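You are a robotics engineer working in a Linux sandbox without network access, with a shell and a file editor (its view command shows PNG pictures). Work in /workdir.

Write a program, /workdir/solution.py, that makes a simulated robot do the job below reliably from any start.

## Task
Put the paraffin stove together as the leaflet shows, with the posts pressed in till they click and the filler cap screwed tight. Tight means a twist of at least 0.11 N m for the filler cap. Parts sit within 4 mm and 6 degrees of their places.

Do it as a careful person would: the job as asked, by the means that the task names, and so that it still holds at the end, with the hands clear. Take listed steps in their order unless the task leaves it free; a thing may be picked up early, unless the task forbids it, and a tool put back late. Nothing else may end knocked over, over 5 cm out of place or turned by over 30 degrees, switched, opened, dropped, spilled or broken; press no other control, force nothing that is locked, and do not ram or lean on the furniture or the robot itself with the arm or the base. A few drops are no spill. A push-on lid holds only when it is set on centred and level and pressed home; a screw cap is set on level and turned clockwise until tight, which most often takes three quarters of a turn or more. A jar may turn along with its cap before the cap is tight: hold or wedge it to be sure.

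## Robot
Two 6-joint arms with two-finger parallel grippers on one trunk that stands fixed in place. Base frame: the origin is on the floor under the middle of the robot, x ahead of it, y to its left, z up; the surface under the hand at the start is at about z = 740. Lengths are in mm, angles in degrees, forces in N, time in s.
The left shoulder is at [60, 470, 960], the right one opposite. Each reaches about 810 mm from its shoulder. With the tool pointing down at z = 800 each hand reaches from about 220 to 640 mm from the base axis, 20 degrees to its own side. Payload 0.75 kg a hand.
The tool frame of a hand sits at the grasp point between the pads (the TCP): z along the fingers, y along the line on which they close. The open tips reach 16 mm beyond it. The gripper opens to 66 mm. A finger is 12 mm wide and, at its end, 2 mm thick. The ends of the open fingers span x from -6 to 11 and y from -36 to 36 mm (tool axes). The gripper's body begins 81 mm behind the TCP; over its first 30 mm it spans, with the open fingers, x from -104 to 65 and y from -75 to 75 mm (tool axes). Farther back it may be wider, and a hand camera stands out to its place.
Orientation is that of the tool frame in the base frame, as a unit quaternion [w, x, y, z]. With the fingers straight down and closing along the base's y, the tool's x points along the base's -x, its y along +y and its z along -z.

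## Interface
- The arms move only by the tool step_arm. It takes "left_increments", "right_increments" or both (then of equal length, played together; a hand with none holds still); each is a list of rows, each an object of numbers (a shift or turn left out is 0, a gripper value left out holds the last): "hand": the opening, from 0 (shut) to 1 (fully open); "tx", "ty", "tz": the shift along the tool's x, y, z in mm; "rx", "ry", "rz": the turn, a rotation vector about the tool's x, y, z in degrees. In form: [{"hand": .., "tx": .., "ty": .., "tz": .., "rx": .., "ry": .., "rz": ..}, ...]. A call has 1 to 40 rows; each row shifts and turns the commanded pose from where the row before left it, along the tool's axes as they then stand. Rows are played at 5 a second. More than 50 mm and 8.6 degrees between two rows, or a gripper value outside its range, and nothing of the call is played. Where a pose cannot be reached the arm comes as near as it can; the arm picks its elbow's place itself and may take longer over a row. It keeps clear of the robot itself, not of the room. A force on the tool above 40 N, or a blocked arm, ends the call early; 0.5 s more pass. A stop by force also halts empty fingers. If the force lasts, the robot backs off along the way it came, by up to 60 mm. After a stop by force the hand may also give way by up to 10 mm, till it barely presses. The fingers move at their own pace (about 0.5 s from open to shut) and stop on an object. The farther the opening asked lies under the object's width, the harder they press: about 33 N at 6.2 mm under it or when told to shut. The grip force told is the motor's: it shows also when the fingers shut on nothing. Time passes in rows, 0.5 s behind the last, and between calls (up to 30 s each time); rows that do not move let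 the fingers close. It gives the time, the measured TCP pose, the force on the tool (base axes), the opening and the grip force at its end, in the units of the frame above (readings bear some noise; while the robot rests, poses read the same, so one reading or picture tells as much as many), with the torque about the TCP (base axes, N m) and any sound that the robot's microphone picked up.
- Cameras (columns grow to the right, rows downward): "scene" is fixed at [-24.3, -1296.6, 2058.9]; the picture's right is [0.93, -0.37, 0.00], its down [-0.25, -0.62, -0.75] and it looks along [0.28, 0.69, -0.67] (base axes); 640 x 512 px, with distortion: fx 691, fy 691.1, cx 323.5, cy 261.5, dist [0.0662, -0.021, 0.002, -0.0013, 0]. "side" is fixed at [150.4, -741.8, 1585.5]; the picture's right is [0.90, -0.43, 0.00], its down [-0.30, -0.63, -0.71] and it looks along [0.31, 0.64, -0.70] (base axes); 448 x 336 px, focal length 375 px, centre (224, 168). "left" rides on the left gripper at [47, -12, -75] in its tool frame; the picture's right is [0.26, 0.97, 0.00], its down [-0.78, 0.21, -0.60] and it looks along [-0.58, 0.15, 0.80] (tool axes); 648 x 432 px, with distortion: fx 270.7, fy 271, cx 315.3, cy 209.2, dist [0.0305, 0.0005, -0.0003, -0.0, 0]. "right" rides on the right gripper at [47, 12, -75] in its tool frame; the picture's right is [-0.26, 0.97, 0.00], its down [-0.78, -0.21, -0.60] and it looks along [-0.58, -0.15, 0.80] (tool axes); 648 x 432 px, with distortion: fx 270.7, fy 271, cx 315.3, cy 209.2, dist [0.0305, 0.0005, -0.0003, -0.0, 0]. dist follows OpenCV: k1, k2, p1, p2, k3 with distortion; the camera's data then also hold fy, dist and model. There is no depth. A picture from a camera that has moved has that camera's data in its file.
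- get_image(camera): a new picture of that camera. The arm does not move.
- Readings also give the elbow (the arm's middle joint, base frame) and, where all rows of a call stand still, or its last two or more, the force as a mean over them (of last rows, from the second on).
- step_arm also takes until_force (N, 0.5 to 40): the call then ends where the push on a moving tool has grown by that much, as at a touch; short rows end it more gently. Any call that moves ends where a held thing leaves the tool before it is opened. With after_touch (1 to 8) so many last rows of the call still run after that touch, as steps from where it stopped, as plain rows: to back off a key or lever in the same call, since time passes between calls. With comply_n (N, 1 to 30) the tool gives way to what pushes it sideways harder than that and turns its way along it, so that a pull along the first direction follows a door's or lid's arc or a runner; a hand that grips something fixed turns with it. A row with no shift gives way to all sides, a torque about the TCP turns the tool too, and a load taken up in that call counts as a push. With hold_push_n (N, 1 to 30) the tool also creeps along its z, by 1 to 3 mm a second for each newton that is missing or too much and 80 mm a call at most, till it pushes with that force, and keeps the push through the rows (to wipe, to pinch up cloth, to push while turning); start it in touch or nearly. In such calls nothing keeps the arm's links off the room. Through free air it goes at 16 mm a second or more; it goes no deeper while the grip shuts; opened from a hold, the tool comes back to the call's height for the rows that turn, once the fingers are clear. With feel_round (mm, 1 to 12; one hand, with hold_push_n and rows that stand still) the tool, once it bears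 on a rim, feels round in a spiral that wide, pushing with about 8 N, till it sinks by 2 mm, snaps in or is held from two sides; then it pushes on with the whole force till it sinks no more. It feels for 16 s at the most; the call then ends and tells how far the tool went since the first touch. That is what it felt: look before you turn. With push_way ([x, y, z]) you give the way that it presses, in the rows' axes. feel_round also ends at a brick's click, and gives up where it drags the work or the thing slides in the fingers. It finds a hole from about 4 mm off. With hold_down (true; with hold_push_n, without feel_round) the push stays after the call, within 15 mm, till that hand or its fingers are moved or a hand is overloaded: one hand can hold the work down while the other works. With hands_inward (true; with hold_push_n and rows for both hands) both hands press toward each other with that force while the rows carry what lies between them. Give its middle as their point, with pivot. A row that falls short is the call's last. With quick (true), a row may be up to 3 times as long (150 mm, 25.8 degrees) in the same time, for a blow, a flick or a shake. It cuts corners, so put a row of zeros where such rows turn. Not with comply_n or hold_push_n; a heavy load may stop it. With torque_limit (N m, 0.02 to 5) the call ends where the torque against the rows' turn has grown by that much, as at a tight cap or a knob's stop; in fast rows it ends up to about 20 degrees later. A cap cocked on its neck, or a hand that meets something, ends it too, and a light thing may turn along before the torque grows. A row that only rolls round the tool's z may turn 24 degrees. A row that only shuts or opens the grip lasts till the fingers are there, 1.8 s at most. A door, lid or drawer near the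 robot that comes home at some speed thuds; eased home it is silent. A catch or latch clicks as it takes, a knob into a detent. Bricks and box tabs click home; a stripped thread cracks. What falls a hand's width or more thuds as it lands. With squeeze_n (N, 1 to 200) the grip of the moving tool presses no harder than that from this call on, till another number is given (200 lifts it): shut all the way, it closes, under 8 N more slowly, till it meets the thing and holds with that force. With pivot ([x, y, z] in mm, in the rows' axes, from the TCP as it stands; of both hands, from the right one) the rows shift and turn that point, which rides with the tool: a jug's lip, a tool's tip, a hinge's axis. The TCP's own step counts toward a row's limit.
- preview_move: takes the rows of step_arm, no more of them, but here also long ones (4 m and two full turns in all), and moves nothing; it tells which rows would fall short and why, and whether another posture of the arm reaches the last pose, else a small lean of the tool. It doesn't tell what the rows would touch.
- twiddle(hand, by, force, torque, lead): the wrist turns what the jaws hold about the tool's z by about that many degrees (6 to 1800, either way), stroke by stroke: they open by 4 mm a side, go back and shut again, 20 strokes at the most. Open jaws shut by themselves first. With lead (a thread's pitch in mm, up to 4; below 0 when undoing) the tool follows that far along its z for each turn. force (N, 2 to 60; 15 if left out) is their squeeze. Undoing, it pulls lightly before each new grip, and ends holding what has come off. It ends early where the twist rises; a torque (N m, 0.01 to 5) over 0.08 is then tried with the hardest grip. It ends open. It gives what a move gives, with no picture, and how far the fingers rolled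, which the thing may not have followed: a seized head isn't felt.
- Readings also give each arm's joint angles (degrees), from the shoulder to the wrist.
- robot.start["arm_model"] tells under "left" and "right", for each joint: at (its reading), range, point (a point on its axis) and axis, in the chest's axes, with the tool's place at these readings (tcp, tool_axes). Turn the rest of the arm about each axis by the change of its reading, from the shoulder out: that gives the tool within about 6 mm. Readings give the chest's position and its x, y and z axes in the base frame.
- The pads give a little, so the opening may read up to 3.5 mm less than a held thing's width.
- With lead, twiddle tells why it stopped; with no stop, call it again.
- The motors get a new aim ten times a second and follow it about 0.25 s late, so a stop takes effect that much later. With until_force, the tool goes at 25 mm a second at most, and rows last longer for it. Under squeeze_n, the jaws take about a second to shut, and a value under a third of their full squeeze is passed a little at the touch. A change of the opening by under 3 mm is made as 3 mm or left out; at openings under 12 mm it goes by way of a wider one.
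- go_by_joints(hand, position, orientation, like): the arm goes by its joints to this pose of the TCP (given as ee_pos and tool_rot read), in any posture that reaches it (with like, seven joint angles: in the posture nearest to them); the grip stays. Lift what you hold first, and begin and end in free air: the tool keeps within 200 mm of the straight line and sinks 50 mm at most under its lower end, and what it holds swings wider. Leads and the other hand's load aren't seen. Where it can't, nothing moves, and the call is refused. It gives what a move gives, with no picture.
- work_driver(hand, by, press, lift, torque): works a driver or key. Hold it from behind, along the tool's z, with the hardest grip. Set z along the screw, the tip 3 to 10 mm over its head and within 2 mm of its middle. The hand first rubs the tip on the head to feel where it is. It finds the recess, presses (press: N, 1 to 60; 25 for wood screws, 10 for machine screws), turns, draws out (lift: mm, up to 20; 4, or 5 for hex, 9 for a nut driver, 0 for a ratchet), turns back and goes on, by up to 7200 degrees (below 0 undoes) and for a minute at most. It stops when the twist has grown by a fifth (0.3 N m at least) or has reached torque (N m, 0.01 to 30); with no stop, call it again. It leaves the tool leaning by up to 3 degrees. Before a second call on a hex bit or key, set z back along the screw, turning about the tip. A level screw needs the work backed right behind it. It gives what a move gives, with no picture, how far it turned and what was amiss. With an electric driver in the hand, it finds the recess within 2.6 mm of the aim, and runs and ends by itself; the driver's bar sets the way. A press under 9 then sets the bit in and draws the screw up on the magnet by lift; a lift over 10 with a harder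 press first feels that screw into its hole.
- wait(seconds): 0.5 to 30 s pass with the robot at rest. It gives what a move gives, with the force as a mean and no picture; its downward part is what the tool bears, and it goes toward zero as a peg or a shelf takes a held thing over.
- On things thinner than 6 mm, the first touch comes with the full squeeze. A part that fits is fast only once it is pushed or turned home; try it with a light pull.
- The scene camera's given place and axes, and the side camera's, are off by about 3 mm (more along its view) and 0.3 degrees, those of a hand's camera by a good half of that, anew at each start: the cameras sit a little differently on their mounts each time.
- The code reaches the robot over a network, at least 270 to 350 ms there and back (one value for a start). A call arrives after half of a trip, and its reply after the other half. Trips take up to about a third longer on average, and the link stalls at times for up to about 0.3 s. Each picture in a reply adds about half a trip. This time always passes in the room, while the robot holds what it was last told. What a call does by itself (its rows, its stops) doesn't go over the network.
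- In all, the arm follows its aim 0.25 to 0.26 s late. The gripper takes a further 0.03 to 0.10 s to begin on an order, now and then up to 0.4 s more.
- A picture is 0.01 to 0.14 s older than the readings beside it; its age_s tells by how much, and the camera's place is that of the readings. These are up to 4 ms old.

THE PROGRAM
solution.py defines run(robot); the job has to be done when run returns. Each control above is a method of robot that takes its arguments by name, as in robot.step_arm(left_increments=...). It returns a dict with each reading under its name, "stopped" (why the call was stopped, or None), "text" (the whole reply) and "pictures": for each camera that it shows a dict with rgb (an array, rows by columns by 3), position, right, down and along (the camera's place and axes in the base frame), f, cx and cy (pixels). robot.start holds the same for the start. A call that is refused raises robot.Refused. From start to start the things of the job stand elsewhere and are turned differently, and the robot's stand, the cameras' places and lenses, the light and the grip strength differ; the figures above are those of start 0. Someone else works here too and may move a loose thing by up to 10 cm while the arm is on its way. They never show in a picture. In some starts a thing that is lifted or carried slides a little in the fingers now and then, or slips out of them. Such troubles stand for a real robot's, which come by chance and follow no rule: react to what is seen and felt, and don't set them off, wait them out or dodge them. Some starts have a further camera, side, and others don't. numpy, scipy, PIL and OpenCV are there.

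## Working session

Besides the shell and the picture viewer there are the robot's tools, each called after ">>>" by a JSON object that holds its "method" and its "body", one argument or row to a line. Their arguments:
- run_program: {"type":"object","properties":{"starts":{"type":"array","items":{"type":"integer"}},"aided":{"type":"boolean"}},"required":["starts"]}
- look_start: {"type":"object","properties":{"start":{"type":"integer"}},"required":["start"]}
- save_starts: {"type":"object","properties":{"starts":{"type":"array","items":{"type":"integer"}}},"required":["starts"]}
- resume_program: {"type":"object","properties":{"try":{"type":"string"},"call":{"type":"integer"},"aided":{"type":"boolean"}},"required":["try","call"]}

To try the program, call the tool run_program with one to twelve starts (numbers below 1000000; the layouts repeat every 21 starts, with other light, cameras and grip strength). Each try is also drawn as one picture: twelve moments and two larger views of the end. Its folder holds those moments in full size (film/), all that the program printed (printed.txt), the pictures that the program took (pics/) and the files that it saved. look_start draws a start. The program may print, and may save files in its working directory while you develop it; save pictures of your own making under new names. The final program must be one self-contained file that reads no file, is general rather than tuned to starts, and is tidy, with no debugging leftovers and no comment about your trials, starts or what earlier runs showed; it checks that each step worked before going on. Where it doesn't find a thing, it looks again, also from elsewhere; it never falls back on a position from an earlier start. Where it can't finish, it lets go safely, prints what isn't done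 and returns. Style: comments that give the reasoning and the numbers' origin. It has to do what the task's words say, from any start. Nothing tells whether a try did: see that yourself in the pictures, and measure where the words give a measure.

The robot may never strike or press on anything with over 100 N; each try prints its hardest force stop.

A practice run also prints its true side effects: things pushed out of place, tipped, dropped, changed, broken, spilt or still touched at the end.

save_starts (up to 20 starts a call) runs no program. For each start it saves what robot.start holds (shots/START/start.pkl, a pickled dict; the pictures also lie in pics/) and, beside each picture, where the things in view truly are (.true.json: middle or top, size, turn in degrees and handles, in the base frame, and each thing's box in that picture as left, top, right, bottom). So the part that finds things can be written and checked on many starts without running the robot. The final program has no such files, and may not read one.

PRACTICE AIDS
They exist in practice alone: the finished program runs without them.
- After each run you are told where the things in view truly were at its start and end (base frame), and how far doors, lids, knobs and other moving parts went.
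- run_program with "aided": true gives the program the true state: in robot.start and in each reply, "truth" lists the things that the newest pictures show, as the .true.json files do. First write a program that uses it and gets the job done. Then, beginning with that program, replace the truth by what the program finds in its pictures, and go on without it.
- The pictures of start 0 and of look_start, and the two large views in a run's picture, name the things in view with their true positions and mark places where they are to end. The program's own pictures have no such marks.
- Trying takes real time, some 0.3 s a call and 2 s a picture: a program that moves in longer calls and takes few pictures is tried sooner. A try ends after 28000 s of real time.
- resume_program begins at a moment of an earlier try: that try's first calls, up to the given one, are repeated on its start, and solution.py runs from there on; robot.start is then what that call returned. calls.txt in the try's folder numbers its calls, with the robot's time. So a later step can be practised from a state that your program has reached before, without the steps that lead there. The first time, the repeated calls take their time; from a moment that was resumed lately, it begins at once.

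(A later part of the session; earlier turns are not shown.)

>>> {"method": "run_program", "body": {
  "starts": [37,38,39,40,41,42,43,44,45,46,47,56],
  "aided": true
}}

```text
start 37: the program ran to its end; ended at 1157 s after 559 calls; force stops 0; side effects: none; picture: runs/053_start37/film.png
truly, at the start (base frame, mm): stove tank middle [523.0, 34.0, 790.0], turned -86.0 degrees; wick middle [598.0, 308.0, 803.0], turned -77.0 degrees; wick middle [605.0, 275.0, 803.0], turned -77.0 degrees; wick middle [613.0, 241.0, 803.0], turned -77.0 degrees; wick middle [620.0, 208.0, 803.0], turned -77.0 degrees; wick middle [633.0, 316.0, 803.0], turned -77.0 degrees; wick middle [640.0, 283.0, 803.0], turned -77.0 degrees; wick middle [648.0, 249.0, 803.0], turned -77.0 degrees; wick middle [655.0, 216.0, 803.0], turned -77.0 degrees; narrow sleeve middle [416.0, -162.0, 780.0], turned -97.0 degrees; wide sleeve middle [574.0, -360.0, 780.0], turned -79.0 degrees; heat jacket middle [568.0, -194.0, 780.0], turned -98.0 degrees; flame spreader middle [303.0, -158.0, 752.0], turned -79.0 degrees; drip plate middle [393.0, 351.0, 748.0], turned -89.0 degrees; pot support middle [348.0, -309.0, 756.0], turned -87.0 degrees; post middle [580.0, 486.0, 814.0], turned -102.0 degrees
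truly, at the end (base frame, mm): stove tank middle [525.0, 33.0, 790.0], turned -87.0 degrees; wick middle [559.0, 50.0, 803.0], turned -76.0 degrees; wick middle [538.0, 70.0, 803.0], turned -84.0 degrees; wick middle [489.0, 46.0, 803.0], turned -84.0 degrees; wick middle [513.0, -2.0, 803.0], turned -99.0 degrees; wick middle [509.0, 68.0, 803.0], turned -73.0 degrees; wick middle [541.0, -1.0, 803.0], turned -88.0 degrees; wick middle [560.0, 21.0, 803.0], turned -104.0 degrees; narrow sleeve middle [525.0, 34.0, 872.0], turned 176.0 degrees; wide sleeve middle [525.0, 35.0, 872.0], turned 21.0 degrees; heat jacket middle [526.0, 34.0, 872.0], turned -119.0 degrees; flame spreader middle [526.0, 35.0, 916.0], turned 145.0 degrees; drip plate middle [524.0, 35.0, 926.0], turned 153.0 degrees; pot support middle [524.0, 35.0, 937.0], turned -176.0 degrees; post middle [481.0, -54.0, 864.0], turned 152.0 degrees; post middle [472.0, 116.0, 864.0], turned 172.0 degrees

start 38: the program ran to its end; ended at 1208 s after 566 calls; force stops 0; side effects: none; picture: runs/053_start38/film.png
truly, at the start (base frame, mm): stove tank middle [458.0, 45.0, 790.0], turned -90.0 degrees; wick middle [576.0, 305.0, 803.0], turned -87.0 degrees; wick middle [578.0, 271.0, 803.0], turned -87.0 degrees; wick middle [579.0, 237.0, 803.0], turned -87.0 degrees; wick middle [581.0, 203.0, 803.0], turned -87.0 degrees; wick middle [612.0, 306.0, 803.0], turned -87.0 degrees; wick middle [614.0, 272.0, 803.0], turned -87.0 degrees; wick middle [615.0, 239.0, 803.0], turned -87.0 degrees; wick middle [617.0, 205.0, 803.0], turned -87.0 degrees; narrow sleeve middle [397.0, -179.0, 780.0], turned -116.0 degrees; wide sleeve middle [642.0, -336.0, 780.0], turned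 -85.0 degrees; heat jacket middle [548.0, -177.0, 780.0], turned -82.0 degrees; flame spreader middle [304.0, -167.0, 752.0], turned -78.0 degrees; drip plate middle [407.0, 360.0, 748.0], turned -86.0 degrees; pot support middle [364.0, -375.0, 756.0], turned -88.0 degrees; post middle [657.0, 429.0, 814.0], turned -72.0 degrees
truly, at the end (base frame, mm): stove tank middle [461.0, 45.0, 790.0], turned -90.0 degrees; wick middle [496.0, 60.0, 803.0], turned -78.0 degrees; wick middle [446.0, 10.0, 803.0], turned -92.0 degrees; narrow sleeve middle [461.0, 46.0, 872.0], turned -146.0 degrees; wide sleeve middle [461.0, 47.0, 872.0], turned -13.0 degrees; heat jacket middle [462.0, 46.0, 872.0], turned -109.0 degrees; flame spreader middle [462.0, 47.0, 916.0], turned 142.0 degrees; drip plate middle [460.0, 46.0, 926.0], turned -90.0 degrees; pot support middle [462.0, 44.0, 937.0], turned -180.0 degrees; post middle [559.0, 45.0, 864.0], turned -52.0 degrees; post middle [412.0, 130.0, 864.0], turned -71.0 degrees; post middle [411.0, -40.0, 864.0], turned -90.0 degrees; filler cap middle [366.0, 45.0, 805.0], turned -82.0 degrees; wick block middle [596.0, 255.0, 760.0], turned -88.0 degrees; post block middle [667.0, 398.0, 760.0], turned -73.0 degrees
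Trying again, as the filler cap did not go in.

start 39: the program ran to its end; ended at 432 s after 202 calls; force stops 3, the hardest at 44 N; side effects: none; picture: runs/053_start39/film.png
truly, at the start (base frame, mm): stove tank middle [489.0, 24.0, 790.0], turned -84.0 degrees; wick middle [581.0, 311.0, 803.0], turned -99.0 degrees; wick middle [575.0, 278.0, 803.0], turned -99.0 degrees; wick middle [570.0, 244.0, 803.0], turned -99.0 degrees; wick middle [564.0, 211.0, 803.0], turned -99.0 degrees; wick middle [616.0, 305.0, 803.0], turned -99.0 degrees; wick middle [611.0, 272.0, 803.0], turned -99.0 degrees; wick middle [605.0, 238.0, 803.0], turned -99.0 degrees; wick middle [600.0, 205.0, 803.0], turned -99.0 degrees; narrow sleeve middle [394.0, -158.0, 780.0], turned -88.0 degrees; wide sleeve middle [582.0, -367.0, 780.0], turned -110.0 degrees; heat jacket middle [566.0, -213.0, 780.0], turned -83.0 degrees; flame spreader middle [297.0, -142.0, 752.0], turned -84.0 degrees; drip plate middle [378.0, 306.0, 748.0], turned -92.0 degrees; pot support middle [360.0, -312.0, 756.0], turned -87.0 degrees; post middle [562.0, 452.0, 814.0], turned -90.0 degrees
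truly, at the end (base frame, mm): stove tank middle [570.0, 4.0, 790.0], turned -80.0 degrees; wick middle [581.0, 311.0, 803.0], turned -99.0 degrees; wick middle [575.0, 278.0, 803.0], turned -99.0 degrees; wick middle [570.0, 244.0, 803.0], turned -99.0 degrees; wick middle [564.0, 211.0, 803.0], turned -99.0 degrees; wick middle [616.0, 305.0, 803.0], turned -99.0 degrees; wick middle [611.0, 272.0, 803.0], turned -99.0 degrees; wick middle [605.0, 238.0, 803.0], turned -99.0 degrees; wick middle [600.0, 205.0, 803.0], turned -99.0 degrees; narrow sleeve middle [394.0, -158.0, 780.0], turned -88.0 degrees; wide sleeve middle [582.0, -367.0, 780.0], turned -110.0 degrees; heat jacket middle [566.0, -213.0, 780.0], turned -83.0 degrees; flame spreader middle [297.0, -142.0, 752.0], turned -84.0 degrees; drip plate middle [378.0, 306.0, 748.0], turned -92.0 degrees; pot support middle [360.0, -312.0, 756.0], turned -87.0 degrees; post middle [562.0, 452.0, 814.0], turned -90.0 degrees
Trying again, as the filler cap did not go in.
Trying again, as the filler cap did not go in.
Trying again, as stopped in row 5 (left hand): the force on the tool passed its limit at 4
Trying again, as stopped in row 5 (left hand): the force on the tool passed its limit at 4
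TROUBLE stopped in row 5 (left hand): the force on the tool passed its limit at 43 N (the

start 40: the program ran to its end; ended at 1163 s after 547 calls; force stops 0; side effects: none; picture: runs/053_start40/film.png
truly, at the start (base frame, mm): stove tank middle [491.0, 40.0, 790.0], turned -93.0 degrees; wick middle [582.0, 318.0, 803.0], turned -90.0 degrees; wick middle [582.0, 284.0, 803.0], turned -90.0 degrees; wick middle [582.0, 250.0, 803.0], turned -90.0 degrees; wick middle [582.0, 216.0, 803.0], turned -90.0 degrees; wick middle [618.0, 318.0, 803.0], turned -90.0 degrees; wick middle [618.0, 284.0, 803.0], turned -90.0 degrees; wick middle [618.0, 250.0, 803.0], turned -90.0 degrees; wick middle [618.0, 216.0, 803.0], turned -90.0 degrees; narrow sleeve middle [421.0, -172.0, 780.0], turned -91.0 degrees; wide sleeve middle [560.0, -390.0, 780.0], turned -75.0 degrees; heat jacket middle [549.0, -212.0, 780.0], turned -87.0 degrees; flame spreader middle [337.0, -156.0, 752.0], turned -109.0 degrees; drip plate middle [381.0, 347.0, 748.0], turned -83.0 degrees; pot support middle [362.0, -318.0, 756.0], turned -85.0 degrees; post middle [716.0, 429.0, 814.0], turned -106.0 degrees
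truly, at the end (base frame, mm): stove tank middle [492.0, 40.0, 790.0], turned -94.0 degrees; wick middle [528.0, 52.0, 803.0], turned -84.0 degrees; wick middle [476.0, 6.0, 803.0], turned -85.0 degrees; narrow sleeve middle [493.0, 40.0, 872.0], turned 24.0 degrees; wide sleeve middle [493.0, 43.0, 872.0], turned 32.0 degrees; heat jacket middle [494.0, 40.0, 872.0], turned -114.0 degrees; flame spreader middle [493.0, 41.0, 916.0], turned 14.0 degrees; drip plate middle [492.0, 40.0, 926.0], turned 146.0 degrees; pot support middle [493.0, 38.0, 937.0], turned 176.0 degrees; post middle [438.0, -42.0, 864.0], turned -136.0 degrees; post middle [449.0, 128.0, 864.0], turned 164.0 degrees; post middle [590.0, 34.0, 864.0], turned -137.0 degrees; filler cap middle [398.0, 46.0, 805.0], turned -50.0 degrees; wick block middle [599.0, 269.0, 760.0], turned -90.0 degrees

start 41: the program ran to its end; ended at 1179 s after 558 calls; force stops 0; side effects: none; picture: runs/053_start41/film.png
truly, at the start (base frame, mm): stove tank middle [482.0, 41.0, 790.0], turned -93.0 degrees; wick middle [583.0, 314.0, 803.0], turned -81.0 degrees; wick middle [588.0, 280.0, 803.0], turned -81.0 degrees; wick middle [593.0, 246.0, 803.0], turned -81.0 degrees; wick middle [598.0, 213.0, 803.0], turned -81.0 degrees; wick middle [618.0, 319.0, 803.0], turned -81.0 degrees; wick middle [623.0, 285.0, 803.0], turned -81.0 degrees; wick middle [628.0, 252.0, 803.0], turned -81.0 degrees; wick middle [634.0, 218.0, 803.0], turned -81.0 degrees; narrow sleeve middle [429.0, -161.0, 780.0], turned -79.0 degrees; wide sleeve middle [532.0, -397.0, 780.0], turned -87.0 degrees; heat jacket middle [545.0, -195.0, 780.0], turned -90.0 degrees; flame spreader middle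 [336.0, -137.0, 752.0], turned -87.0 degrees; drip plate middle [385.0, 323.0, 748.0], turned -96.0 degrees; pot support middle [357.0, -340.0, 756.0], turned -99.0 degrees; post middle [621.0, 475.0, 814.0], turned -122.0 degrees
truly, at the end (base frame, mm): stove tank middle [486.0, 40.0, 790.0], turned -92.0 degrees; wick middle [522.0, 54.0, 803.0], turned -76.0 degrees; wick middle [502.0, 75.0, 803.0], turned -83.0 degrees; wick middle [473.0, 76.0, 803.0], turned -92.0 degrees; wick middle [470.0, 6.0, 803.0], turned -111.0 degrees; wick middle [451.0, 27.0, 803.0], turned -106.0 degrees; wick middle [500.0, 4.0, 803.0], turned -90.0 degrees; wick middle [520.0, 25.0, 803.0], turned -107.0 degrees; narrow sleeve middle [486.0, 41.0, 872.0], turned 18.0 degrees; wide sleeve middle [485.0, 41.0, 872.0], turned -148.0 degrees; heat jacket middle [487.0, 41.0, 872.0], turned -96.0 degrees; flame spreader middle [486.0, 42.0, 916.0], turned 161.0 degrees; drip plate middle [486.0, 42.0, 926.0], turned -92.0 degrees; pot support middle [486.0, 42.0, 937.0], turned -179.0 degrees; post middle [434.0, -43.0, 864.0], turned -152.0 degrees; post middle [441.0, 127.0, 864.0], turned 166.0 degrees

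start 42: the program ran to its end; ended at 1252 s after 564 calls; force stops 0; side effects: none; picture: runs/053_start42/film.png
truly, at the start (base frame, mm): stove tank middle [494.0, 38.0, 790.0], turned -94.0 degrees; wick middle [569.0, 321.0, 803.0], turned -96.0 degrees; wick middle [565.0, 287.0, 803.0], turned -96.0 degrees; wick middle [562.0, 253.0, 803.0], turned -96.0 degrees; wick middle [559.0, 219.0, 803.0], turned -96.0 degrees; wick middle [604.0, 317.0, 803.0], turned -96.0 degrees; wick middle [601.0, 283.0, 803.0], turned -96.0 degrees; wick middle [598.0, 249.0, 803.0], turned -96.0 degrees; wick middle [594.0, 216.0, 803.0], turned -96.0 degrees; narrow sleeve middle [385.0, -161.0, 780.0], turned -94.0 degrees; wide sleeve middle [548.0, -320.0, 780.0], turned -76.0 degrees; heat jacket middle [544.0, -176.0, 780.0], turned -90.0 degrees; flame spreader middle [292.0, -81.0, 752.0], turned -85.0 degrees; drip plate middle [366.0, 308.0, 748.0], turned -89.0 degrees; pot support middle [359.0, -334.0, 756.0], turned -92.0 degrees; post middle [622.0, 465.0, 814.0], turned -95.0 degrees
truly, at the end (base frame, mm): stove tank middle [495.0, 39.0, 790.0], turned -94.0 degrees; wick middle [531.0, 51.0, 803.0], turned -86.0 degrees; wick middle [513.0, 73.0, 803.0], turned -79.0 degrees; wick middle [483.0, 75.0, 803.0], turned -67.0 degrees; wick middle [462.0, 56.0, 803.0], turned -109.0 degrees; wick middle [459.0, 27.0, 803.0], turned -86.0 degrees; wick middle [478.0, 5.0, 803.0], turned -85.0 degrees; wick middle [507.0, 3.0, 803.0], turned -84.0 degrees; narrow sleeve middle [496.0, 40.0, 872.0], turned 21.0 degrees; wide sleeve middle [496.0, 40.0, 872.0], turned -101.0 degrees; heat jacket middle [497.0, 39.0, 872.0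], turned -109.0 degrees; flame spreader middle [497.0, 40.0, 916.0], turned 162.0 degrees; drip plate middle [495.0, 40.0, 926.0], turned 146.0 degrees; pot support middle [496.0, 40.0, 937.0], turned 177.0 degrees; post middle [440.0, -42.0, 864.0], turned -135.0 degrees; post middle [593.0, 31.0, 864.0], turned -126.0 degrees
Trying again, as the wide sleeve is not where it should be.

start 43: the program ran to its end; ended at 1318 s after 602 calls; force stops 0; side effects: none; picture: runs/053_start43/film.png
truly, at the start (base frame, mm): stove tank middle [487.0, 19.0, 790.0], turned -85.0 degrees; wick middle [579.0, 300.0, 803.0], turned -103.0 degrees; wick middle [571.0, 266.0, 803.0], turned -103.0 degrees; wick middle [563.0, 233.0, 803.0], turned -103.0 degrees; wick middle [555.0, 200.0, 803.0], turned -103.0 degrees; wick middle [614.0, 291.0, 803.0], turned -103.0 degrees; wick middle [606.0, 258.0, 803.0], turned -103.0 degrees; wick middle [598.0, 225.0, 803.0], turned -103.0 degrees; wick middle [591.0, 192.0, 803.0], turned -103.0 degrees; narrow sleeve middle [426.0, -158.0, 780.0], turned -98.0 degrees; wide sleeve middle [536.0, -373.0, 780.0], turned -116.0 degrees; heat jacket middle [564.0, -200.0, 780.0], turned -90.0 degrees; flame spreader middle [315.0, -161.0, 752.0], turned -96.0 degrees; drip plate middle [384.0, 316.0, 748.0], turned -96.0 degrees; pot support middle [357.0, -307.0, 756.0], turned -88.0 degrees; post middle [697.0, 435.0, 814.0], turned -79.0 degrees
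truly, at the end (base frame, mm): stove tank middle [489.0, 20.0, 790.0], turned -86.0 degrees; narrow sleeve middle [489.0, 21.0, 872.0], turned -88.0 degrees; wide sleeve middle [489.0, 22.0, 872.0], turned -154.0 degrees; heat jacket middle [490.0, 21.0, 872.0], turned -123.0 degrees; flame spreader middle [490.0, 22.0, 916.0], turned 155.0 degrees; drip plate middle [488.0, 20.0, 926.0], turned -86.0 degrees; pot support middle [489.0, 19.0, 937.0], turned -176.0 degrees; post middle [587.0, 27.0, 864.0], turned -103.0 degrees; post middle [434.0, 101.0, 864.0], turned -76.0 degrees; post middle [447.0, -69.0, 864.0], turned -99.0 degrees; filler cap middle [394.0, 12.0, 805.0], turned -81.0 degrees; wick block middle [585.0, 247.0, 760.0], turned -103.0 degrees
Trying again, as stopped in row 8 (right hand): the held thing left the tool; the commande
Trying again, as stopped in row 12 (right hand): the held thing left the tool; the command

start 44: the program ran to its end; ended at 1246 s after 593 calls; force stops 0; side effects: none; picture: runs/053_start44/film.png
truly, at the start (base frame, mm): stove tank middle [511.0, 29.0, 790.0], turned -99.0 degrees; wick middle [552.0, 307.0, 803.0], turned -91.0 degrees; wick middle [551.0, 273.0, 803.0], turned -91.0 degrees; wick middle [551.0, 239.0, 803.0], turned -91.0 degrees; wick middle [551.0, 205.0, 803.0], turned -91.0 degrees; wick middle [588.0, 307.0, 803.0], turned -91.0 degrees; wick middle [587.0, 273.0, 803.0], turned -91.0 degrees; wick middle [587.0, 239.0, 803.0], turned -91.0 degrees; wick middle [587.0, 205.0, 803.0], turned -91.0 degrees; narrow sleeve middle [423.0, -165.0, 780.0], turned -72.0 degrees; wide sleeve middle [545.0, -336.0, 780.0], turned -86.0 degrees; heat jacket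 middle [545.0, -197.0, 780.0], turned -91.0 degrees; flame spreader middle [314.0, -152.0, 752.0], turned -120.0 degrees; drip plate middle [385.0, 361.0, 748.0], turned -83.0 degrees; pot support middle [358.0, -323.0, 756.0], turned -95.0 degrees; post middle [605.0, 454.0, 814.0], turned -97.0 degrees
truly, at the end (base frame, mm): stove tank middle [514.0, 29.0, 790.0], turned -99.0 degrees; wick middle [551.0, 38.0, 803.0], turned -82.0 degrees; wick middle [534.0, 62.0, 803.0], turned -80.0 degrees; wick middle [506.0, 66.0, 803.0], turned -72.0 degrees; wick middle [477.0, 20.0, 803.0], turned -110.0 degrees; wick middle [482.0, 49.0, 803.0], turned -83.0 degrees; wick middle [494.0, -3.0, 803.0], turned -83.0 degrees; wick middle [523.0, -8.0, 803.0], turned -91.0 degrees; wick middle [546.0, 9.0, 803.0], turned -129.0 degrees; narrow sleeve middle [514.0, 30.0, 872.0], turned 38.0 degrees; wide sleeve middle [515.0, 29.0, 872.0], turned -154.0 degrees; heat jacket middle [514.0, 30.0, 872.0], turned -26.0 degrees; flame spreader middle [514.0, 31.0, 916.0], turned 111.0 degrees; drip plate middle [515.0, 29.0, 926.0], turned 141.0 degrees; pot support middle [511.0, 29.0, 937.0], turned 172.0 degrees; post middle [452.0, -47.0, 864.0], turned -161.0 degrees
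Trying again, as the filler cap did not go in.
Trying again, as the filler cap did not go in.
Trying again, as the pot support is not seated.

start 45: the program ran to its end; ended at 1184 s after 557 calls; force stops 0; side effects: none; picture: runs/053_start45/film.png
truly, at the start (base frame, mm): stove tank middle [519.0, 25.0, 790.0], turned -88.0 degrees; wick middle [591.0, 290.0, 803.0], turned -76.0 degrees; wick middle [599.0, 257.0, 803.0], turned -76.0 degrees; wick middle [607.0, 224.0, 803.0], turned -76.0 degrees; wick middle [615.0, 191.0, 803.0], turned -76.0 degrees; wick middle [626.0, 299.0, 803.0], turned -76.0 degrees; wick middle [634.0, 266.0, 803.0], turned -76.0 degrees; wick middle [642.0, 233.0, 803.0], turned -76.0 degrees; wick middle [650.0, 200.0, 803.0], turned -76.0 degrees; narrow sleeve middle [317.0, -59.0, 780.0], turned -91.0 degrees; wide sleeve middle [565.0, -340.0, 780.0], turned -92.0 degrees; heat jacket middle [564.0, -189.0, 780.0], turned -95.0 degrees; flame spreader middle [352.0, -155.0, 752.0], turned -84.0 degrees; drip plate middle [407.0, 339.0, 748.0], turned -90.0 degrees; pot support middle [356.0, -313.0, 756.0], turned -84.0 degrees; post middle [630.0, 449.0, 814.0], turned -121.0 degrees
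truly, at the end (base frame, mm): stove tank middle [520.0, 24.0, 790.0], turned -88.0 degrees; wick middle [554.0, 40.0, 803.0], turned -78.0 degrees; wick middle [533.0, 60.0, 803.0], turned -85.0 degrees; wick middle [484.0, 38.0, 803.0], turned -86.0 degrees; wick middle [507.0, -11.0, 803.0], turned -97.0 degrees; wick middle [504.0, 59.0, 803.0], turned -68.0 degrees; narrow sleeve middle [520.0, 25.0, 872.0], turned -20.0 degrees; wide sleeve middle [520.0, 26.0, 872.0], turned -124.0 degrees; heat jacket middle [521.0, 25.0, 872.0], turned -107.0 degrees; flame spreader middle [520.0, 26.0, 916.0], turned 37.0 degrees; drip plate middle [520.0, 24.0, 926.0], turned 152.0 degrees; pot support middle [520.0, 23.0, 937.0], turned -178.0 degrees; post middle [474.0, -62.0, 864.0], turned -89.0 degrees; post middle [468.0, 107.0, 864.0], turned 172.0 degrees; post middle [618.0, 28.0, 864.0], turned 142.0 degrees; filler cap middle [425.0, 21.0, 805.0], turned -43.0 degrees

start 46: the program ran to its end; ended at 1211 s after 573 calls; force stops 0; side effects: none; picture: runs/053_start46/film.png
truly, at the start (base frame, mm): stove tank middle [494.0, 19.0, 790.0], turned -87.0 degrees; wick middle [577.0, 304.0, 803.0], turned -96.0 degrees; wick middle [573.0, 270.0, 803.0], turned -96.0 degrees; wick middle [570.0, 237.0, 803.0], turned -96.0 degrees; wick middle [566.0, 203.0, 803.0], turned -96.0 degrees; wick middle [612.0, 301.0, 803.0], turned -96.0 degrees; wick middle [609.0, 267.0, 803.0], turned -96.0 degrees; wick middle [605.0, 233.0, 803.0], turned -96.0 degrees; wick middle [602.0, 199.0, 803.0], turned -96.0 degrees; narrow sleeve middle [422.0, -185.0, 780.0], turned -109.0 degrees; wide sleeve middle [594.0, -372.0, 780.0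], turned -113.0 degrees; heat jacket middle [572.0, -202.0, 780.0], turned -87.0 degrees; flame spreader middle [327.0, -163.0, 752.0], turned -99.0 degrees; drip plate middle [382.0, 334.0, 748.0], turned -98.0 degrees; pot support middle [357.0, -348.0, 756.0], turned -95.0 degrees; post middle [582.0, 438.0, 814.0], turned -89.0 degrees
truly, at the end (base frame, mm): stove tank middle [497.0, 19.0, 790.0], turned -88.0 degrees; wick middle [532.0, 35.0, 803.0], turned -108.0 degrees; wick middle [510.0, 55.0, 803.0], turned -88.0 degrees; wick middle [481.0, 54.0, 803.0], turned -117.0 degrees; wick middle [461.0, 32.0, 803.0], turned -100.0 degrees; wick middle [463.0, 3.0, 803.0], turned -103.0 degrees; wick middle [484.0, -16.0, 803.0], turned -90.0 degrees; wick middle [513.0, -15.0, 803.0], turned -95.0 degrees; wick middle [533.0, 6.0, 803.0], turned -119.0 degrees; narrow sleeve middle [498.0, 20.0, 872.0], turned 4.0 degrees; wide sleeve middle [497.0, 20.0, 872.0], turned -39.0 degrees; heat jacket middle [498.0, 20.0, 872.0], turned -79.0 degrees; flame spreader middle [498.0, 21.0, 916.0], turned 24.0 degrees; drip plate middle [496.0, 20.0, 926.0], turned 152.0 degrees; pot support middle [497.0, 19.0, 937.0], turned -178.0 degrees; post middle [595.0, 23.0, 864.0], turned -52.0 degrees
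Trying again, as the wick did not go in.

start 47: the program ran to its end; ended at 1131 s after 550 calls; force stops 0; side effects: none; picture: runs/053_start47/film.png
truly, at the start (base frame, mm): stove tank middle [488.0, 28.0, 790.0], turned -87.0 degrees; wick middle [559.0, 293.0, 803.0], turned -71.0 degrees; wick middle [570.0, 261.0, 803.0], turned -71.0 degrees; wick middle [581.0, 229.0, 803.0], turned -71.0 degrees; wick middle [592.0, 197.0, 803.0], turned -71.0 degrees; wick middle [593.0, 305.0, 803.0], turned -71.0 degrees; wick middle [604.0, 273.0, 803.0], turned -71.0 degrees; wick middle [615.0, 240.0, 803.0], turned -71.0 degrees; wick middle [626.0, 208.0, 803.0], turned -71.0 degrees; narrow sleeve middle [408.0, -161.0, 780.0], turned -79.0 degrees; wide sleeve middle [545.0, -387.0, 780.0], turned -111.0 degrees; heat jacket middle [543.0, -211.0, 780.0], turned -95.0 degrees; flame spreader middle [312.0, -154.0, 752.0], turned -101.0 degrees; drip plate middle [391.0, 352.0, 748.0], turned -90.0 degrees; pot support middle [356.0, -328.0, 756.0], turned -85.0 degrees; post middle [608.0, 473.0, 814.0], turned -113.0 degrees
truly, at the end (base frame, mm): stove tank middle [491.0, 28.0, 790.0], turned -87.0 degrees; wick middle [525.0, 44.0, 803.0], turned -76.0 degrees; narrow sleeve middle [491.0, 29.0, 872.0], turned -156.0 degrees; wide sleeve middle [492.0, 29.0, 872.0], turned -142.0 degrees; heat jacket middle [491.0, 29.0, 872.0], turned -39.0 degrees; flame spreader middle [492.0, 30.0, 916.0], turned 134.0 degrees; drip plate middle [490.0, 28.0, 926.0], turned -87.0 degrees; pot support middle [489.0, 27.0, 937.0], turned -178.0 degrees; post middle [437.0, 110.0, 864.0], turned 163.0 degrees; post middle [589.0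, 33.0, 864.0], turned 97.0 degrees; filler cap middle [396.0, 23.0, 805.0], turned 11.0 degrees; wick block middle [592.0, 251.0, 760.0], turned -71.0 degrees; post block middle [596.0, 443.0, 760.0], turned -113.0 degrees

start 56: the program ran to its end; ended at 1249 s after 585 calls; force stops 0; side effects: none; picture: runs/053_start56/film.png
truly, at the start (base frame, mm): stove tank middle [519.0, 12.0, 790.0], turned -90.0 degrees; wick middle [559.0, 289.0, 803.0], turned -91.0 degrees; wick middle [559.0, 255.0, 803.0], turned -91.0 degrees; wick middle [559.0, 221.0, 803.0], turned -91.0 degrees; wick middle [558.0, 187.0, 803.0], turned -91.0 degrees; wick middle [595.0, 289.0, 803.0], turned -91.0 degrees; wick middle [595.0, 255.0, 803.0], turned -91.0 degrees; wick middle [595.0, 221.0, 803.0], turned -91.0 degrees; wick middle [594.0, 187.0, 803.0], turned -91.0 degrees; narrow sleeve middle [304.0, -45.0, 780.0], turned -100.0 degrees; wide sleeve middle [598.0, -364.0, 780.0], turned -78.0 degrees; heat jacket middle [557.0, -207.0, 780.0], turned -101.0 degrees; flame spreader middle [332.0, -137.0, 752.0], turned -86.0 degrees; drip plate middle [399.0, 349.0, 748.0], turned -88.0 degrees; pot support middle [357.0, -321.0, 756.0], turned -81.0 degrees; post middle [625.0, 455.0, 814.0], turned -107.0 degrees
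truly, at the end (base frame, mm): stove tank middle [519.0, 10.0, 790.0], turned -89.0 degrees; wick middle [554.0, 25.0, 803.0], turned -77.0 degrees; wick middle [533.0, 45.0, 803.0], turned -79.0 degrees; wick middle [504.0, 45.0, 803.0], turned -72.0 degrees; wick middle [484.0, -5.0, 803.0], turned -108.0 degrees; wick middle [484.0, 24.0, 803.0], turned -81.0 degrees; wick middle [505.0, -25.0, 803.0], turned -92.0 degrees; wick middle [534.0, -25.0, 803.0], turned -89.0 degrees; wick middle [554.0, -4.0, 803.0], turned -108.0 degrees; narrow sleeve middle [520.0, 10.0, 872.0], turned -34.0 degrees; wide sleeve middle [520.0, 11.0, 872.0], turned -78.0 degrees; heat jacket middle [517.0, 10.0, 872.0], turned -72.0 degrees; flame spreader middle [520.0, 11.0, 916.0], turned 30.0 degrees; drip plate middle [519.0, 12.0, 926.0], turned 151.0 degrees; pot support middle [520.0, 10.0, 937.0], turned -2.0 degrees; post middle [471.0, -76.0, 864.0], turned -79.0 degrees
Trying again, as stopped in row 6 (right hand): the held thing left the tool; the commande
```

```bash
cd /workdir; ls; wc -l src/*; cat solution.py; cat build.py; cat rep.sh
```

```text
__pycache__
build.py
dev.py
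dry.py
e1.py
e2.py
e3.py
ed.py
fake.py
final.py
harness.py
kin.py
ld.py
lg.py
lib_true.py
mont.py
off.py
ov.py
pics
plot.py
rep.sh
runs
shots
solution.py
src
src_037
src_043
src_044
src_045
src_046
src_051
src_053
start0
stove.py
stove_old.py
t1.py
t10.py
t11.py
t12.py
t13.py
t14.py
t15.py
t16.py
t17.py
t18.py
t19.py
t2.py
t20.py
t21.py
t22.py
t23.py
t24.py
t25.py
t26.py
t27.py
t28.py
t29.py
t3.py
t30.py
t31.py
t32.py
t33.py
t34.py
t35.py
t36.py
t37.py
t38.py
t39.py
t4.py
t40.py
t41.py
t42.py
t43.py
t44.py
t45.py
t5.py
t50.py
t51.py
t52.py
t53.py
t6.py
t60.py
t61.py
t62.py
t63.py
t64.py
t65.py
t66.py
t67.py
t68.py
t69.py
t7.py
t70.py
t71.py
t72.py
t73.py
t74.py
t75.py
t76.py
t77.py
t8.py
t9.py
tr.py
v
vis0.py
whole_wrapper.py
  172 src/a_geo.py
   56 src/b_parts.py
   90 src/c_belief.py
  282 src/d_arm.py
  277 src/e_vision.py
  230 src/f_bench.py
  509 src/g_hands.py
  194 src/h_steps.py
 1810 total
import sys; sys.path.insert(0,'/workdir')
import harness
def run(robot): harness.go(robot,harness.whole)
import glob,re
s='\n\n'.join(open(f).read().rstrip('\n')+'\n' for f in sorted(glob.glob('/workdir/src/*.py')))
open('/workdir/stove.py','w').write(s)
t=''.join(l for l in s.splitlines(True) if not l.rstrip().endswith('# dev') and not l.lstrip().startswith('log('))
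t=re.sub(r'\n\n\n(    +)',r'\n\n\1',t)
open('/workdir/final.py','w').write(t)
#!/bin/bash
# short report of runs
for d in /workdir/runs/$1*; do echo "#### $d"; grep -i 'Trying\|TROUBLE\|Error\|Traceback\|== saved\|^real\|stopped\|thud\|crack\|pop\|Stopped\|not clear\|put together' $(ls $d/dev.txt $d/printed.txt 2>/dev/null | head -1) | grep -v "^stopped" | cut -c1-${2:-150} | awk '/== saved/{printf "%s@%s ",$3,$6; next} {print}'; done
```

```bash
cd /workdir; cat src/a_geo.py src/b_parts.py
```

```text
from typing import NamedTuple

import cv2
import numpy as np
from numpy.linalg import inv, norm
from scipy.spatial import cKDTree
from scipy.spatial.transform import Rotation


class Trouble(Exception):
    """A step did not work out."""


# ---------------------------------------------------------------- poses (4x4; mm, degrees)

def shift(x=0.0, y=0.0, z=0.0):
    pose = np.eye(4)
    pose[:3, 3] = x, y, z
    return pose


def turn(axis, angle):
    c, s = np.cos(np.radians(angle)), np.sin(np.radians(angle))
    i, j = {'x': (1, 2), 'y': (2, 0), 'z': (0, 1)}[axis]
    pose = np.eye(4)
    pose[i, i], pose[i, j], pose[j, i], pose[j, j] = c, -s, s, c
    return pose


def to_pose(six):
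    """The pose of a shift and a rotation vector."""
    pose = shift(*six[:3])
    pose[:3, :3] = cv2.Rodrigues(np.radians(six[3:]))[0]
    return pose


def to_six(pose):
    return np.r_[pose[:3, 3], Rotation.from_matrix(pose[:3, :3]).as_rotvec(degrees=True)]


def apply(pose, points):
    return np.asarray(points, float) @ pose[:3, :3].T + pose[:3, 3]


def polar(radius, angle, z=0.0):
    return np.array([radius * np.cos(np.radians(angle)), radius * np.sin(np.radians(angle)), z])


def bearing(vector):
    return np.degrees(np.arctan2(vector[1], vector[0]))


def wrap(angle, period=360.0):
    return (angle + period / 2) % period - period / 2


def tilt(pose):
    return np.degrees(np.arccos(np.clip(pose[2, 2], -1, 1)))


def pointing(place, heading, lean=0.0, roll=0.0):
    """A tool pose: fingers down, then leant so that their tips swing toward the heading."""
    return shift(*place) @ turn('z', heading) @ turn('y', 180 - lean) @ turn('z', roll)


# ---------------------------------------------------------------- shapes

TABLE, GREEN, BLACK, BRASS, RED, WHITE, WOOD, SHINY, RIM, MESH = range(10)


class Shape:
    """A body made of turned pieces (material, axis, profile of radius and height) and of
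    upright boxes (material, pose of the middle, half sizes)."""

    def __init__(self, lathes=(), boxes=()):
        self.lathes, self.boxes = list(lathes), list(boxes)
        # Flat rings get a trace of slope, so that one formula serves for every cone.
        self.cones = np.array([(axis[0], axis[1], r0, z0, r1, z1 if z1 != z0 else z0 + 0.01, material)
                               for material, axis, profile in self.lathes
                               for (r0, z0), (r1, z1) in zip(profile, profile[1:])]).reshape(-1, 7)
        self.rings = np.array(sorted({(axis[0], axis[1], r, z) for _, axis, profile in self.lathes
                                      for r, z in profile if r > 0})).reshape(-1, 4)
        corners = [apply(pose, np.multiply(half, (a, b, c))) for _, pose, half in self.boxes
                   for a in (-1, 1) for b in (-1, 1) for c in (-1, 1)]
        spans = np.array([(np.hypot(x, y) + r, z) for x, y, r, z in self.rings]
                         + [(np.hypot(x, y), z) for x, y, z in corners])
        self.radius, self.top = spans.max(0)
        self.middle = np.array([0, 0, (self.top + spans[:, 1].min()) / 2])
        self.bound = np.hypot(spans[:, 0], spans[:, 1] - self.middle[2]).max()
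        self.is_rod = self.top > 10 * self.radius

    def lying(self):
        """Its pose when it has fallen over, about the place under its middle."""
        return shift(-self.top / 2, 0, self.radius) @ turn('y', 90)

    def dulled(self):
        """As it looks when it lies: a rim is bright only while it mirrors the ceiling."""
        return Shape([(SHINY if material == RIM else material, *rest) for material, *rest in self.lathes], self.boxes)

    def core(self):
        """A plainer shape to search for: a rack's block, or else what is round about the axis."""
        block = [piece for piece in self.boxes if piece[0] == WOOD]
        return Shape(boxes=block) if block else Shape(piece for piece in self.lathes if norm(piece[1][:2]) == 0)

    def points(self):
        """Points on the rims."""
        return np.array([polar(r, angle, z) + (x, y, 0) for x, y, r, z in self.rings
                         for angle in np.linspace(0, 360, 4 + int(r / 4), endpoint=False)])

    def gap(self, points):
        """How far each point keeps from the body, taken as solid down to the ground."""
        x, y, r, z = self.rings.T
        beside = [np.hypot(points[:, :1] - x, points[:, 1:2] - y) - r]
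        above = [points[:, 2:] - z]
        for _, pose, half in self.boxes:
            outside = np.abs(apply(inv(pose), points)) - half
            beside.append(outside[:, :2].max(1, keepdims=True))
            above.append(points[:, 2:] - pose[2, 3] - half[2])
        return np.maximum(np.hstack(beside), np.hstack(above)).min(1)

    def cast(self, eye, rays):
        """How far each unit ray from the eye goes till it meets the body, and what it meets."""
        depth, material = np.full(len(rays), np.inf), np.zeros(len(rays), int)
        near = norm(np.cross(rays, self.middle - eye), axis=1) < self.bound
        rays, hits, kinds = rays[near], [], []
        x, y, r0, z0, r1, z1, cone_material = self.cones.T
        slope = (r1 - r0) / (z1 - z0)
        ex, ey, er = eye[0] - x, eye[1] - y, r0 + slope * (eye[2] - z0)
        dx, dy, dz = rays.T[:, :, None]
        a = dx ** 2 + dy ** 2 - (slope * dz) ** 2
        b = dx * ex + dy * ey - slope * dz * er
        with np.errstate(invalid='ignore', divide='ignore'):
            root = np.sqrt(b * b - a * (ex ** 2 + ey ** 2 - er ** 2))
            for t in ((-b - root) / a, (-b + root) / a):
                z = eye[2] + t * dz
                hits.append(np.where((t > 0) & ((z - z0) * (z - z1) <= 0), t, np.inf))
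                kinds += list(cone_material)
            for box_material, pose, half in self.boxes:
                start, way = apply(inv(pose), eye), rays @ pose[:3, :3]
                t = np.stack([(half - start) / way, (np.negative(half) - start) / way])
                enter, leave = t.min(0).max(1), t.max(0).min(1)
                hits.append(np.where((enter > 0) & (enter < leave), enter, np.inf)[:, None])
                kinds.append(box_material)
        hits = np.hstack(hits)
        depth[near], material[near] = hits.min(1), np.array(kinds)[hits.argmin(1)]
        return depth, np.where(np.isfinite(depth), material, TABLE)

    def outline(self, eye, step):
        """Points, about a step apart, and their tangents on all lines that may show as edges."""
        points, tangents, lines = [], [], []
        for x, y, r, z in self.rings:
            angle = np.linspace(0, 2 * np.pi, int(np.clip(2 * np.pi * r / step, 12, 110)), endpoint=False)
            c, s = np.cos(angle), np.sin(angle)
            points.append(np.c_[x + r * c, y + r * s, z + 0 * c])
            tangents.append(np.c_[-s, c, 0 * c])
        for x, y, r0, z0, r1, z1, _ in self.cones:
            toward = eye[:2] - (x, y)
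            cosine = (r0 + (r1 - r0) / (z1 - z0) * (eye[2] - z0)) / max(norm(toward), 1e-6)
            if abs(cosine) < 1 and abs(z1 - z0) > 3:
                for side in (-1, 1):
                    angle = bearing(toward) + side * np.degrees(np.arccos(cosine))
                    lines.append((polar(r0, angle, z0) + (x, y, 0), polar(r1, angle, z1) + (x, y, 0)))
        for _, pose, half in self.boxes:
            for axis in range(3):
                for a, b in ((1, 1), (1, -1), (-1, 1), (-1, -1)):
                    lines.append([apply(pose, np.roll((end, a, b), axis) * half) for end in (-1, 1)])
        for start, end in lines:
            length = norm(end - start)
            count = max(1, int(length / step))
            points.append(start + (np.arange(count)[:, None] + 0.5) / count * (end - start))
            tangents.append(np.tile((end - start) / length, (count, 1)))
        return np.vstack(points), np.vstack(tangents)
# The parts, measured in hand-camera pictures. Each has its origin under its middle; the tank's x
# points away from the filler neck, at the far socket.
AXIS = (0, 0)
TUBES = [polar(38, 22.5 + 45 * k, 101) for k in range(8)]
SOCKETS = [polar(98, 120 * k, 73) for k in range(3)]
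NECK = polar(95.3, 180, 70)
DECK = 92.0


def sleeve_shape(outer):
    """Perforated sheet between two beads."""
    wall = outer - 1.2
    return Shape([(MESH, AXIS, [(outer - 2, 80), (outer - 2, 0), (outer, 0), (outer, 2), (wall, 3), (wall, 77), (outer, 78), (outer, 80)]),
                  (RIM, AXIS, [(outer, 80), (outer - 2, 80)])])


def mouth_pieces(top, rim, outer, inner, foot):
    return [(SHINY, top, [(outer, foot), (outer, top[2])]), (rim, top, [(outer, top[2]), (inner, top[2])]),
            (BLACK, top, [(inner, top[2]), (0, top[2] - 1)])]


def wick_pieces(axis=AXIS, foot=0.0):
    return [(SHINY, axis, [(0, foot), (4, foot), (4, foot + 80)]),
            (WHITE, axis, [(4, foot + 80), (4, foot + 114), (0, foot + 114)])]


def post_pieces(axis=AXIS, foot=0.0):
    return [(SHINY, axis, [(0, foot), (5, foot), (5, foot + 122), (3.3, foot + 122), (3.3, foot + 133), (0, foot + 136)])]


TANK = Shape(
    [(GREEN, AXIS, [(119.5, 0), (119.5, 44), (116.7, 50.3), (112.7, 54.7), (50, 56), (50, 88.5)]),
     (BLACK, AXIS, [(50, 88.5), (70.6, 88.5), (70.6, 98.5), (68.7, 99.4), (67.3, 96), (67.3, DECK), (27, DECK),
                    (22.2, 101.4), (0, 101.4)])]
    + mouth_pieces(NECK, BRASS, 13.1, 10.5, 55)
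    + [piece for tube in TUBES for piece in mouth_pieces(tube, BRASS, 6.55, 0, DECK)[:2]]
    + [piece for socket in SOCKETS for piece in mouth_pieces(socket, RIM, 9, 5.3, 55)])
CAP = Shape([(RED, AXIS, [(0, 0), (16.4, 0), (16.4, 17), (0, 17)])])
WICK = Shape(wick_pieces())
POST = Shape(post_pieces())
NARROW, WIDE = sleeve_shape(29), sleeve_shape(48)
JACKET = Shape([(GREEN, AXIS, [(64, 0), (66, 0), (66, 80), (64, 80), (64, 0)])])
SPREADER = Shape([(BLACK, AXIS, [(0, 0), (25, 0), (25, 6), (30.5, 6), (30.5, 9.5), (7, 9.5)]),
                  (SHINY, AXIS, [(7, 9.5), (7, 24)]), (BRASS, AXIS, [(7, 24), (0, 24)])])
PLATE = Shape([(GREEN, AXIS, [(68.5, 3), (68.5, 0), (116.5, 0), (116.5, 17), (113.5, 17), (113.5, 3), (68.5, 3)])]
              + [(SHINY, polar(98, 120 * k), [(4, 3.1), (0, 3.1)]) for k in range(3)])
SUPPORT = Shape([(BLACK, AXIS, [(83.5, 0), (91.7, 0), (91.7, 8), (83.5, 8), (83.5, 0)])],
                [(BLACK, turn('z', 45 + 90 * k) @ shift(r, 0, z), half) for k in range(4)
                 for r, z, half in ((62, 25, (29, 3, 7)), (87.5, 13, (4.5, 5, 5)))])
WICK_RACK, POST_RACK = (36.5, 72, 20.5), (30, 46, 19)
WICK_HOLES = [np.array([x, y, 6.0]) for x in (-18, 18) for y in (-51, -17, 17, 51)]
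POST_HOLES = [np.array([0, y, 6.0]) for y in (-32, 0, 32)]


def rack_shape(half, pieces, holes):
    return Shape([piece for hole in holes for piece in pieces(hole, hole[2])], [(WOOD, shift(z=half[2]), half)])
```

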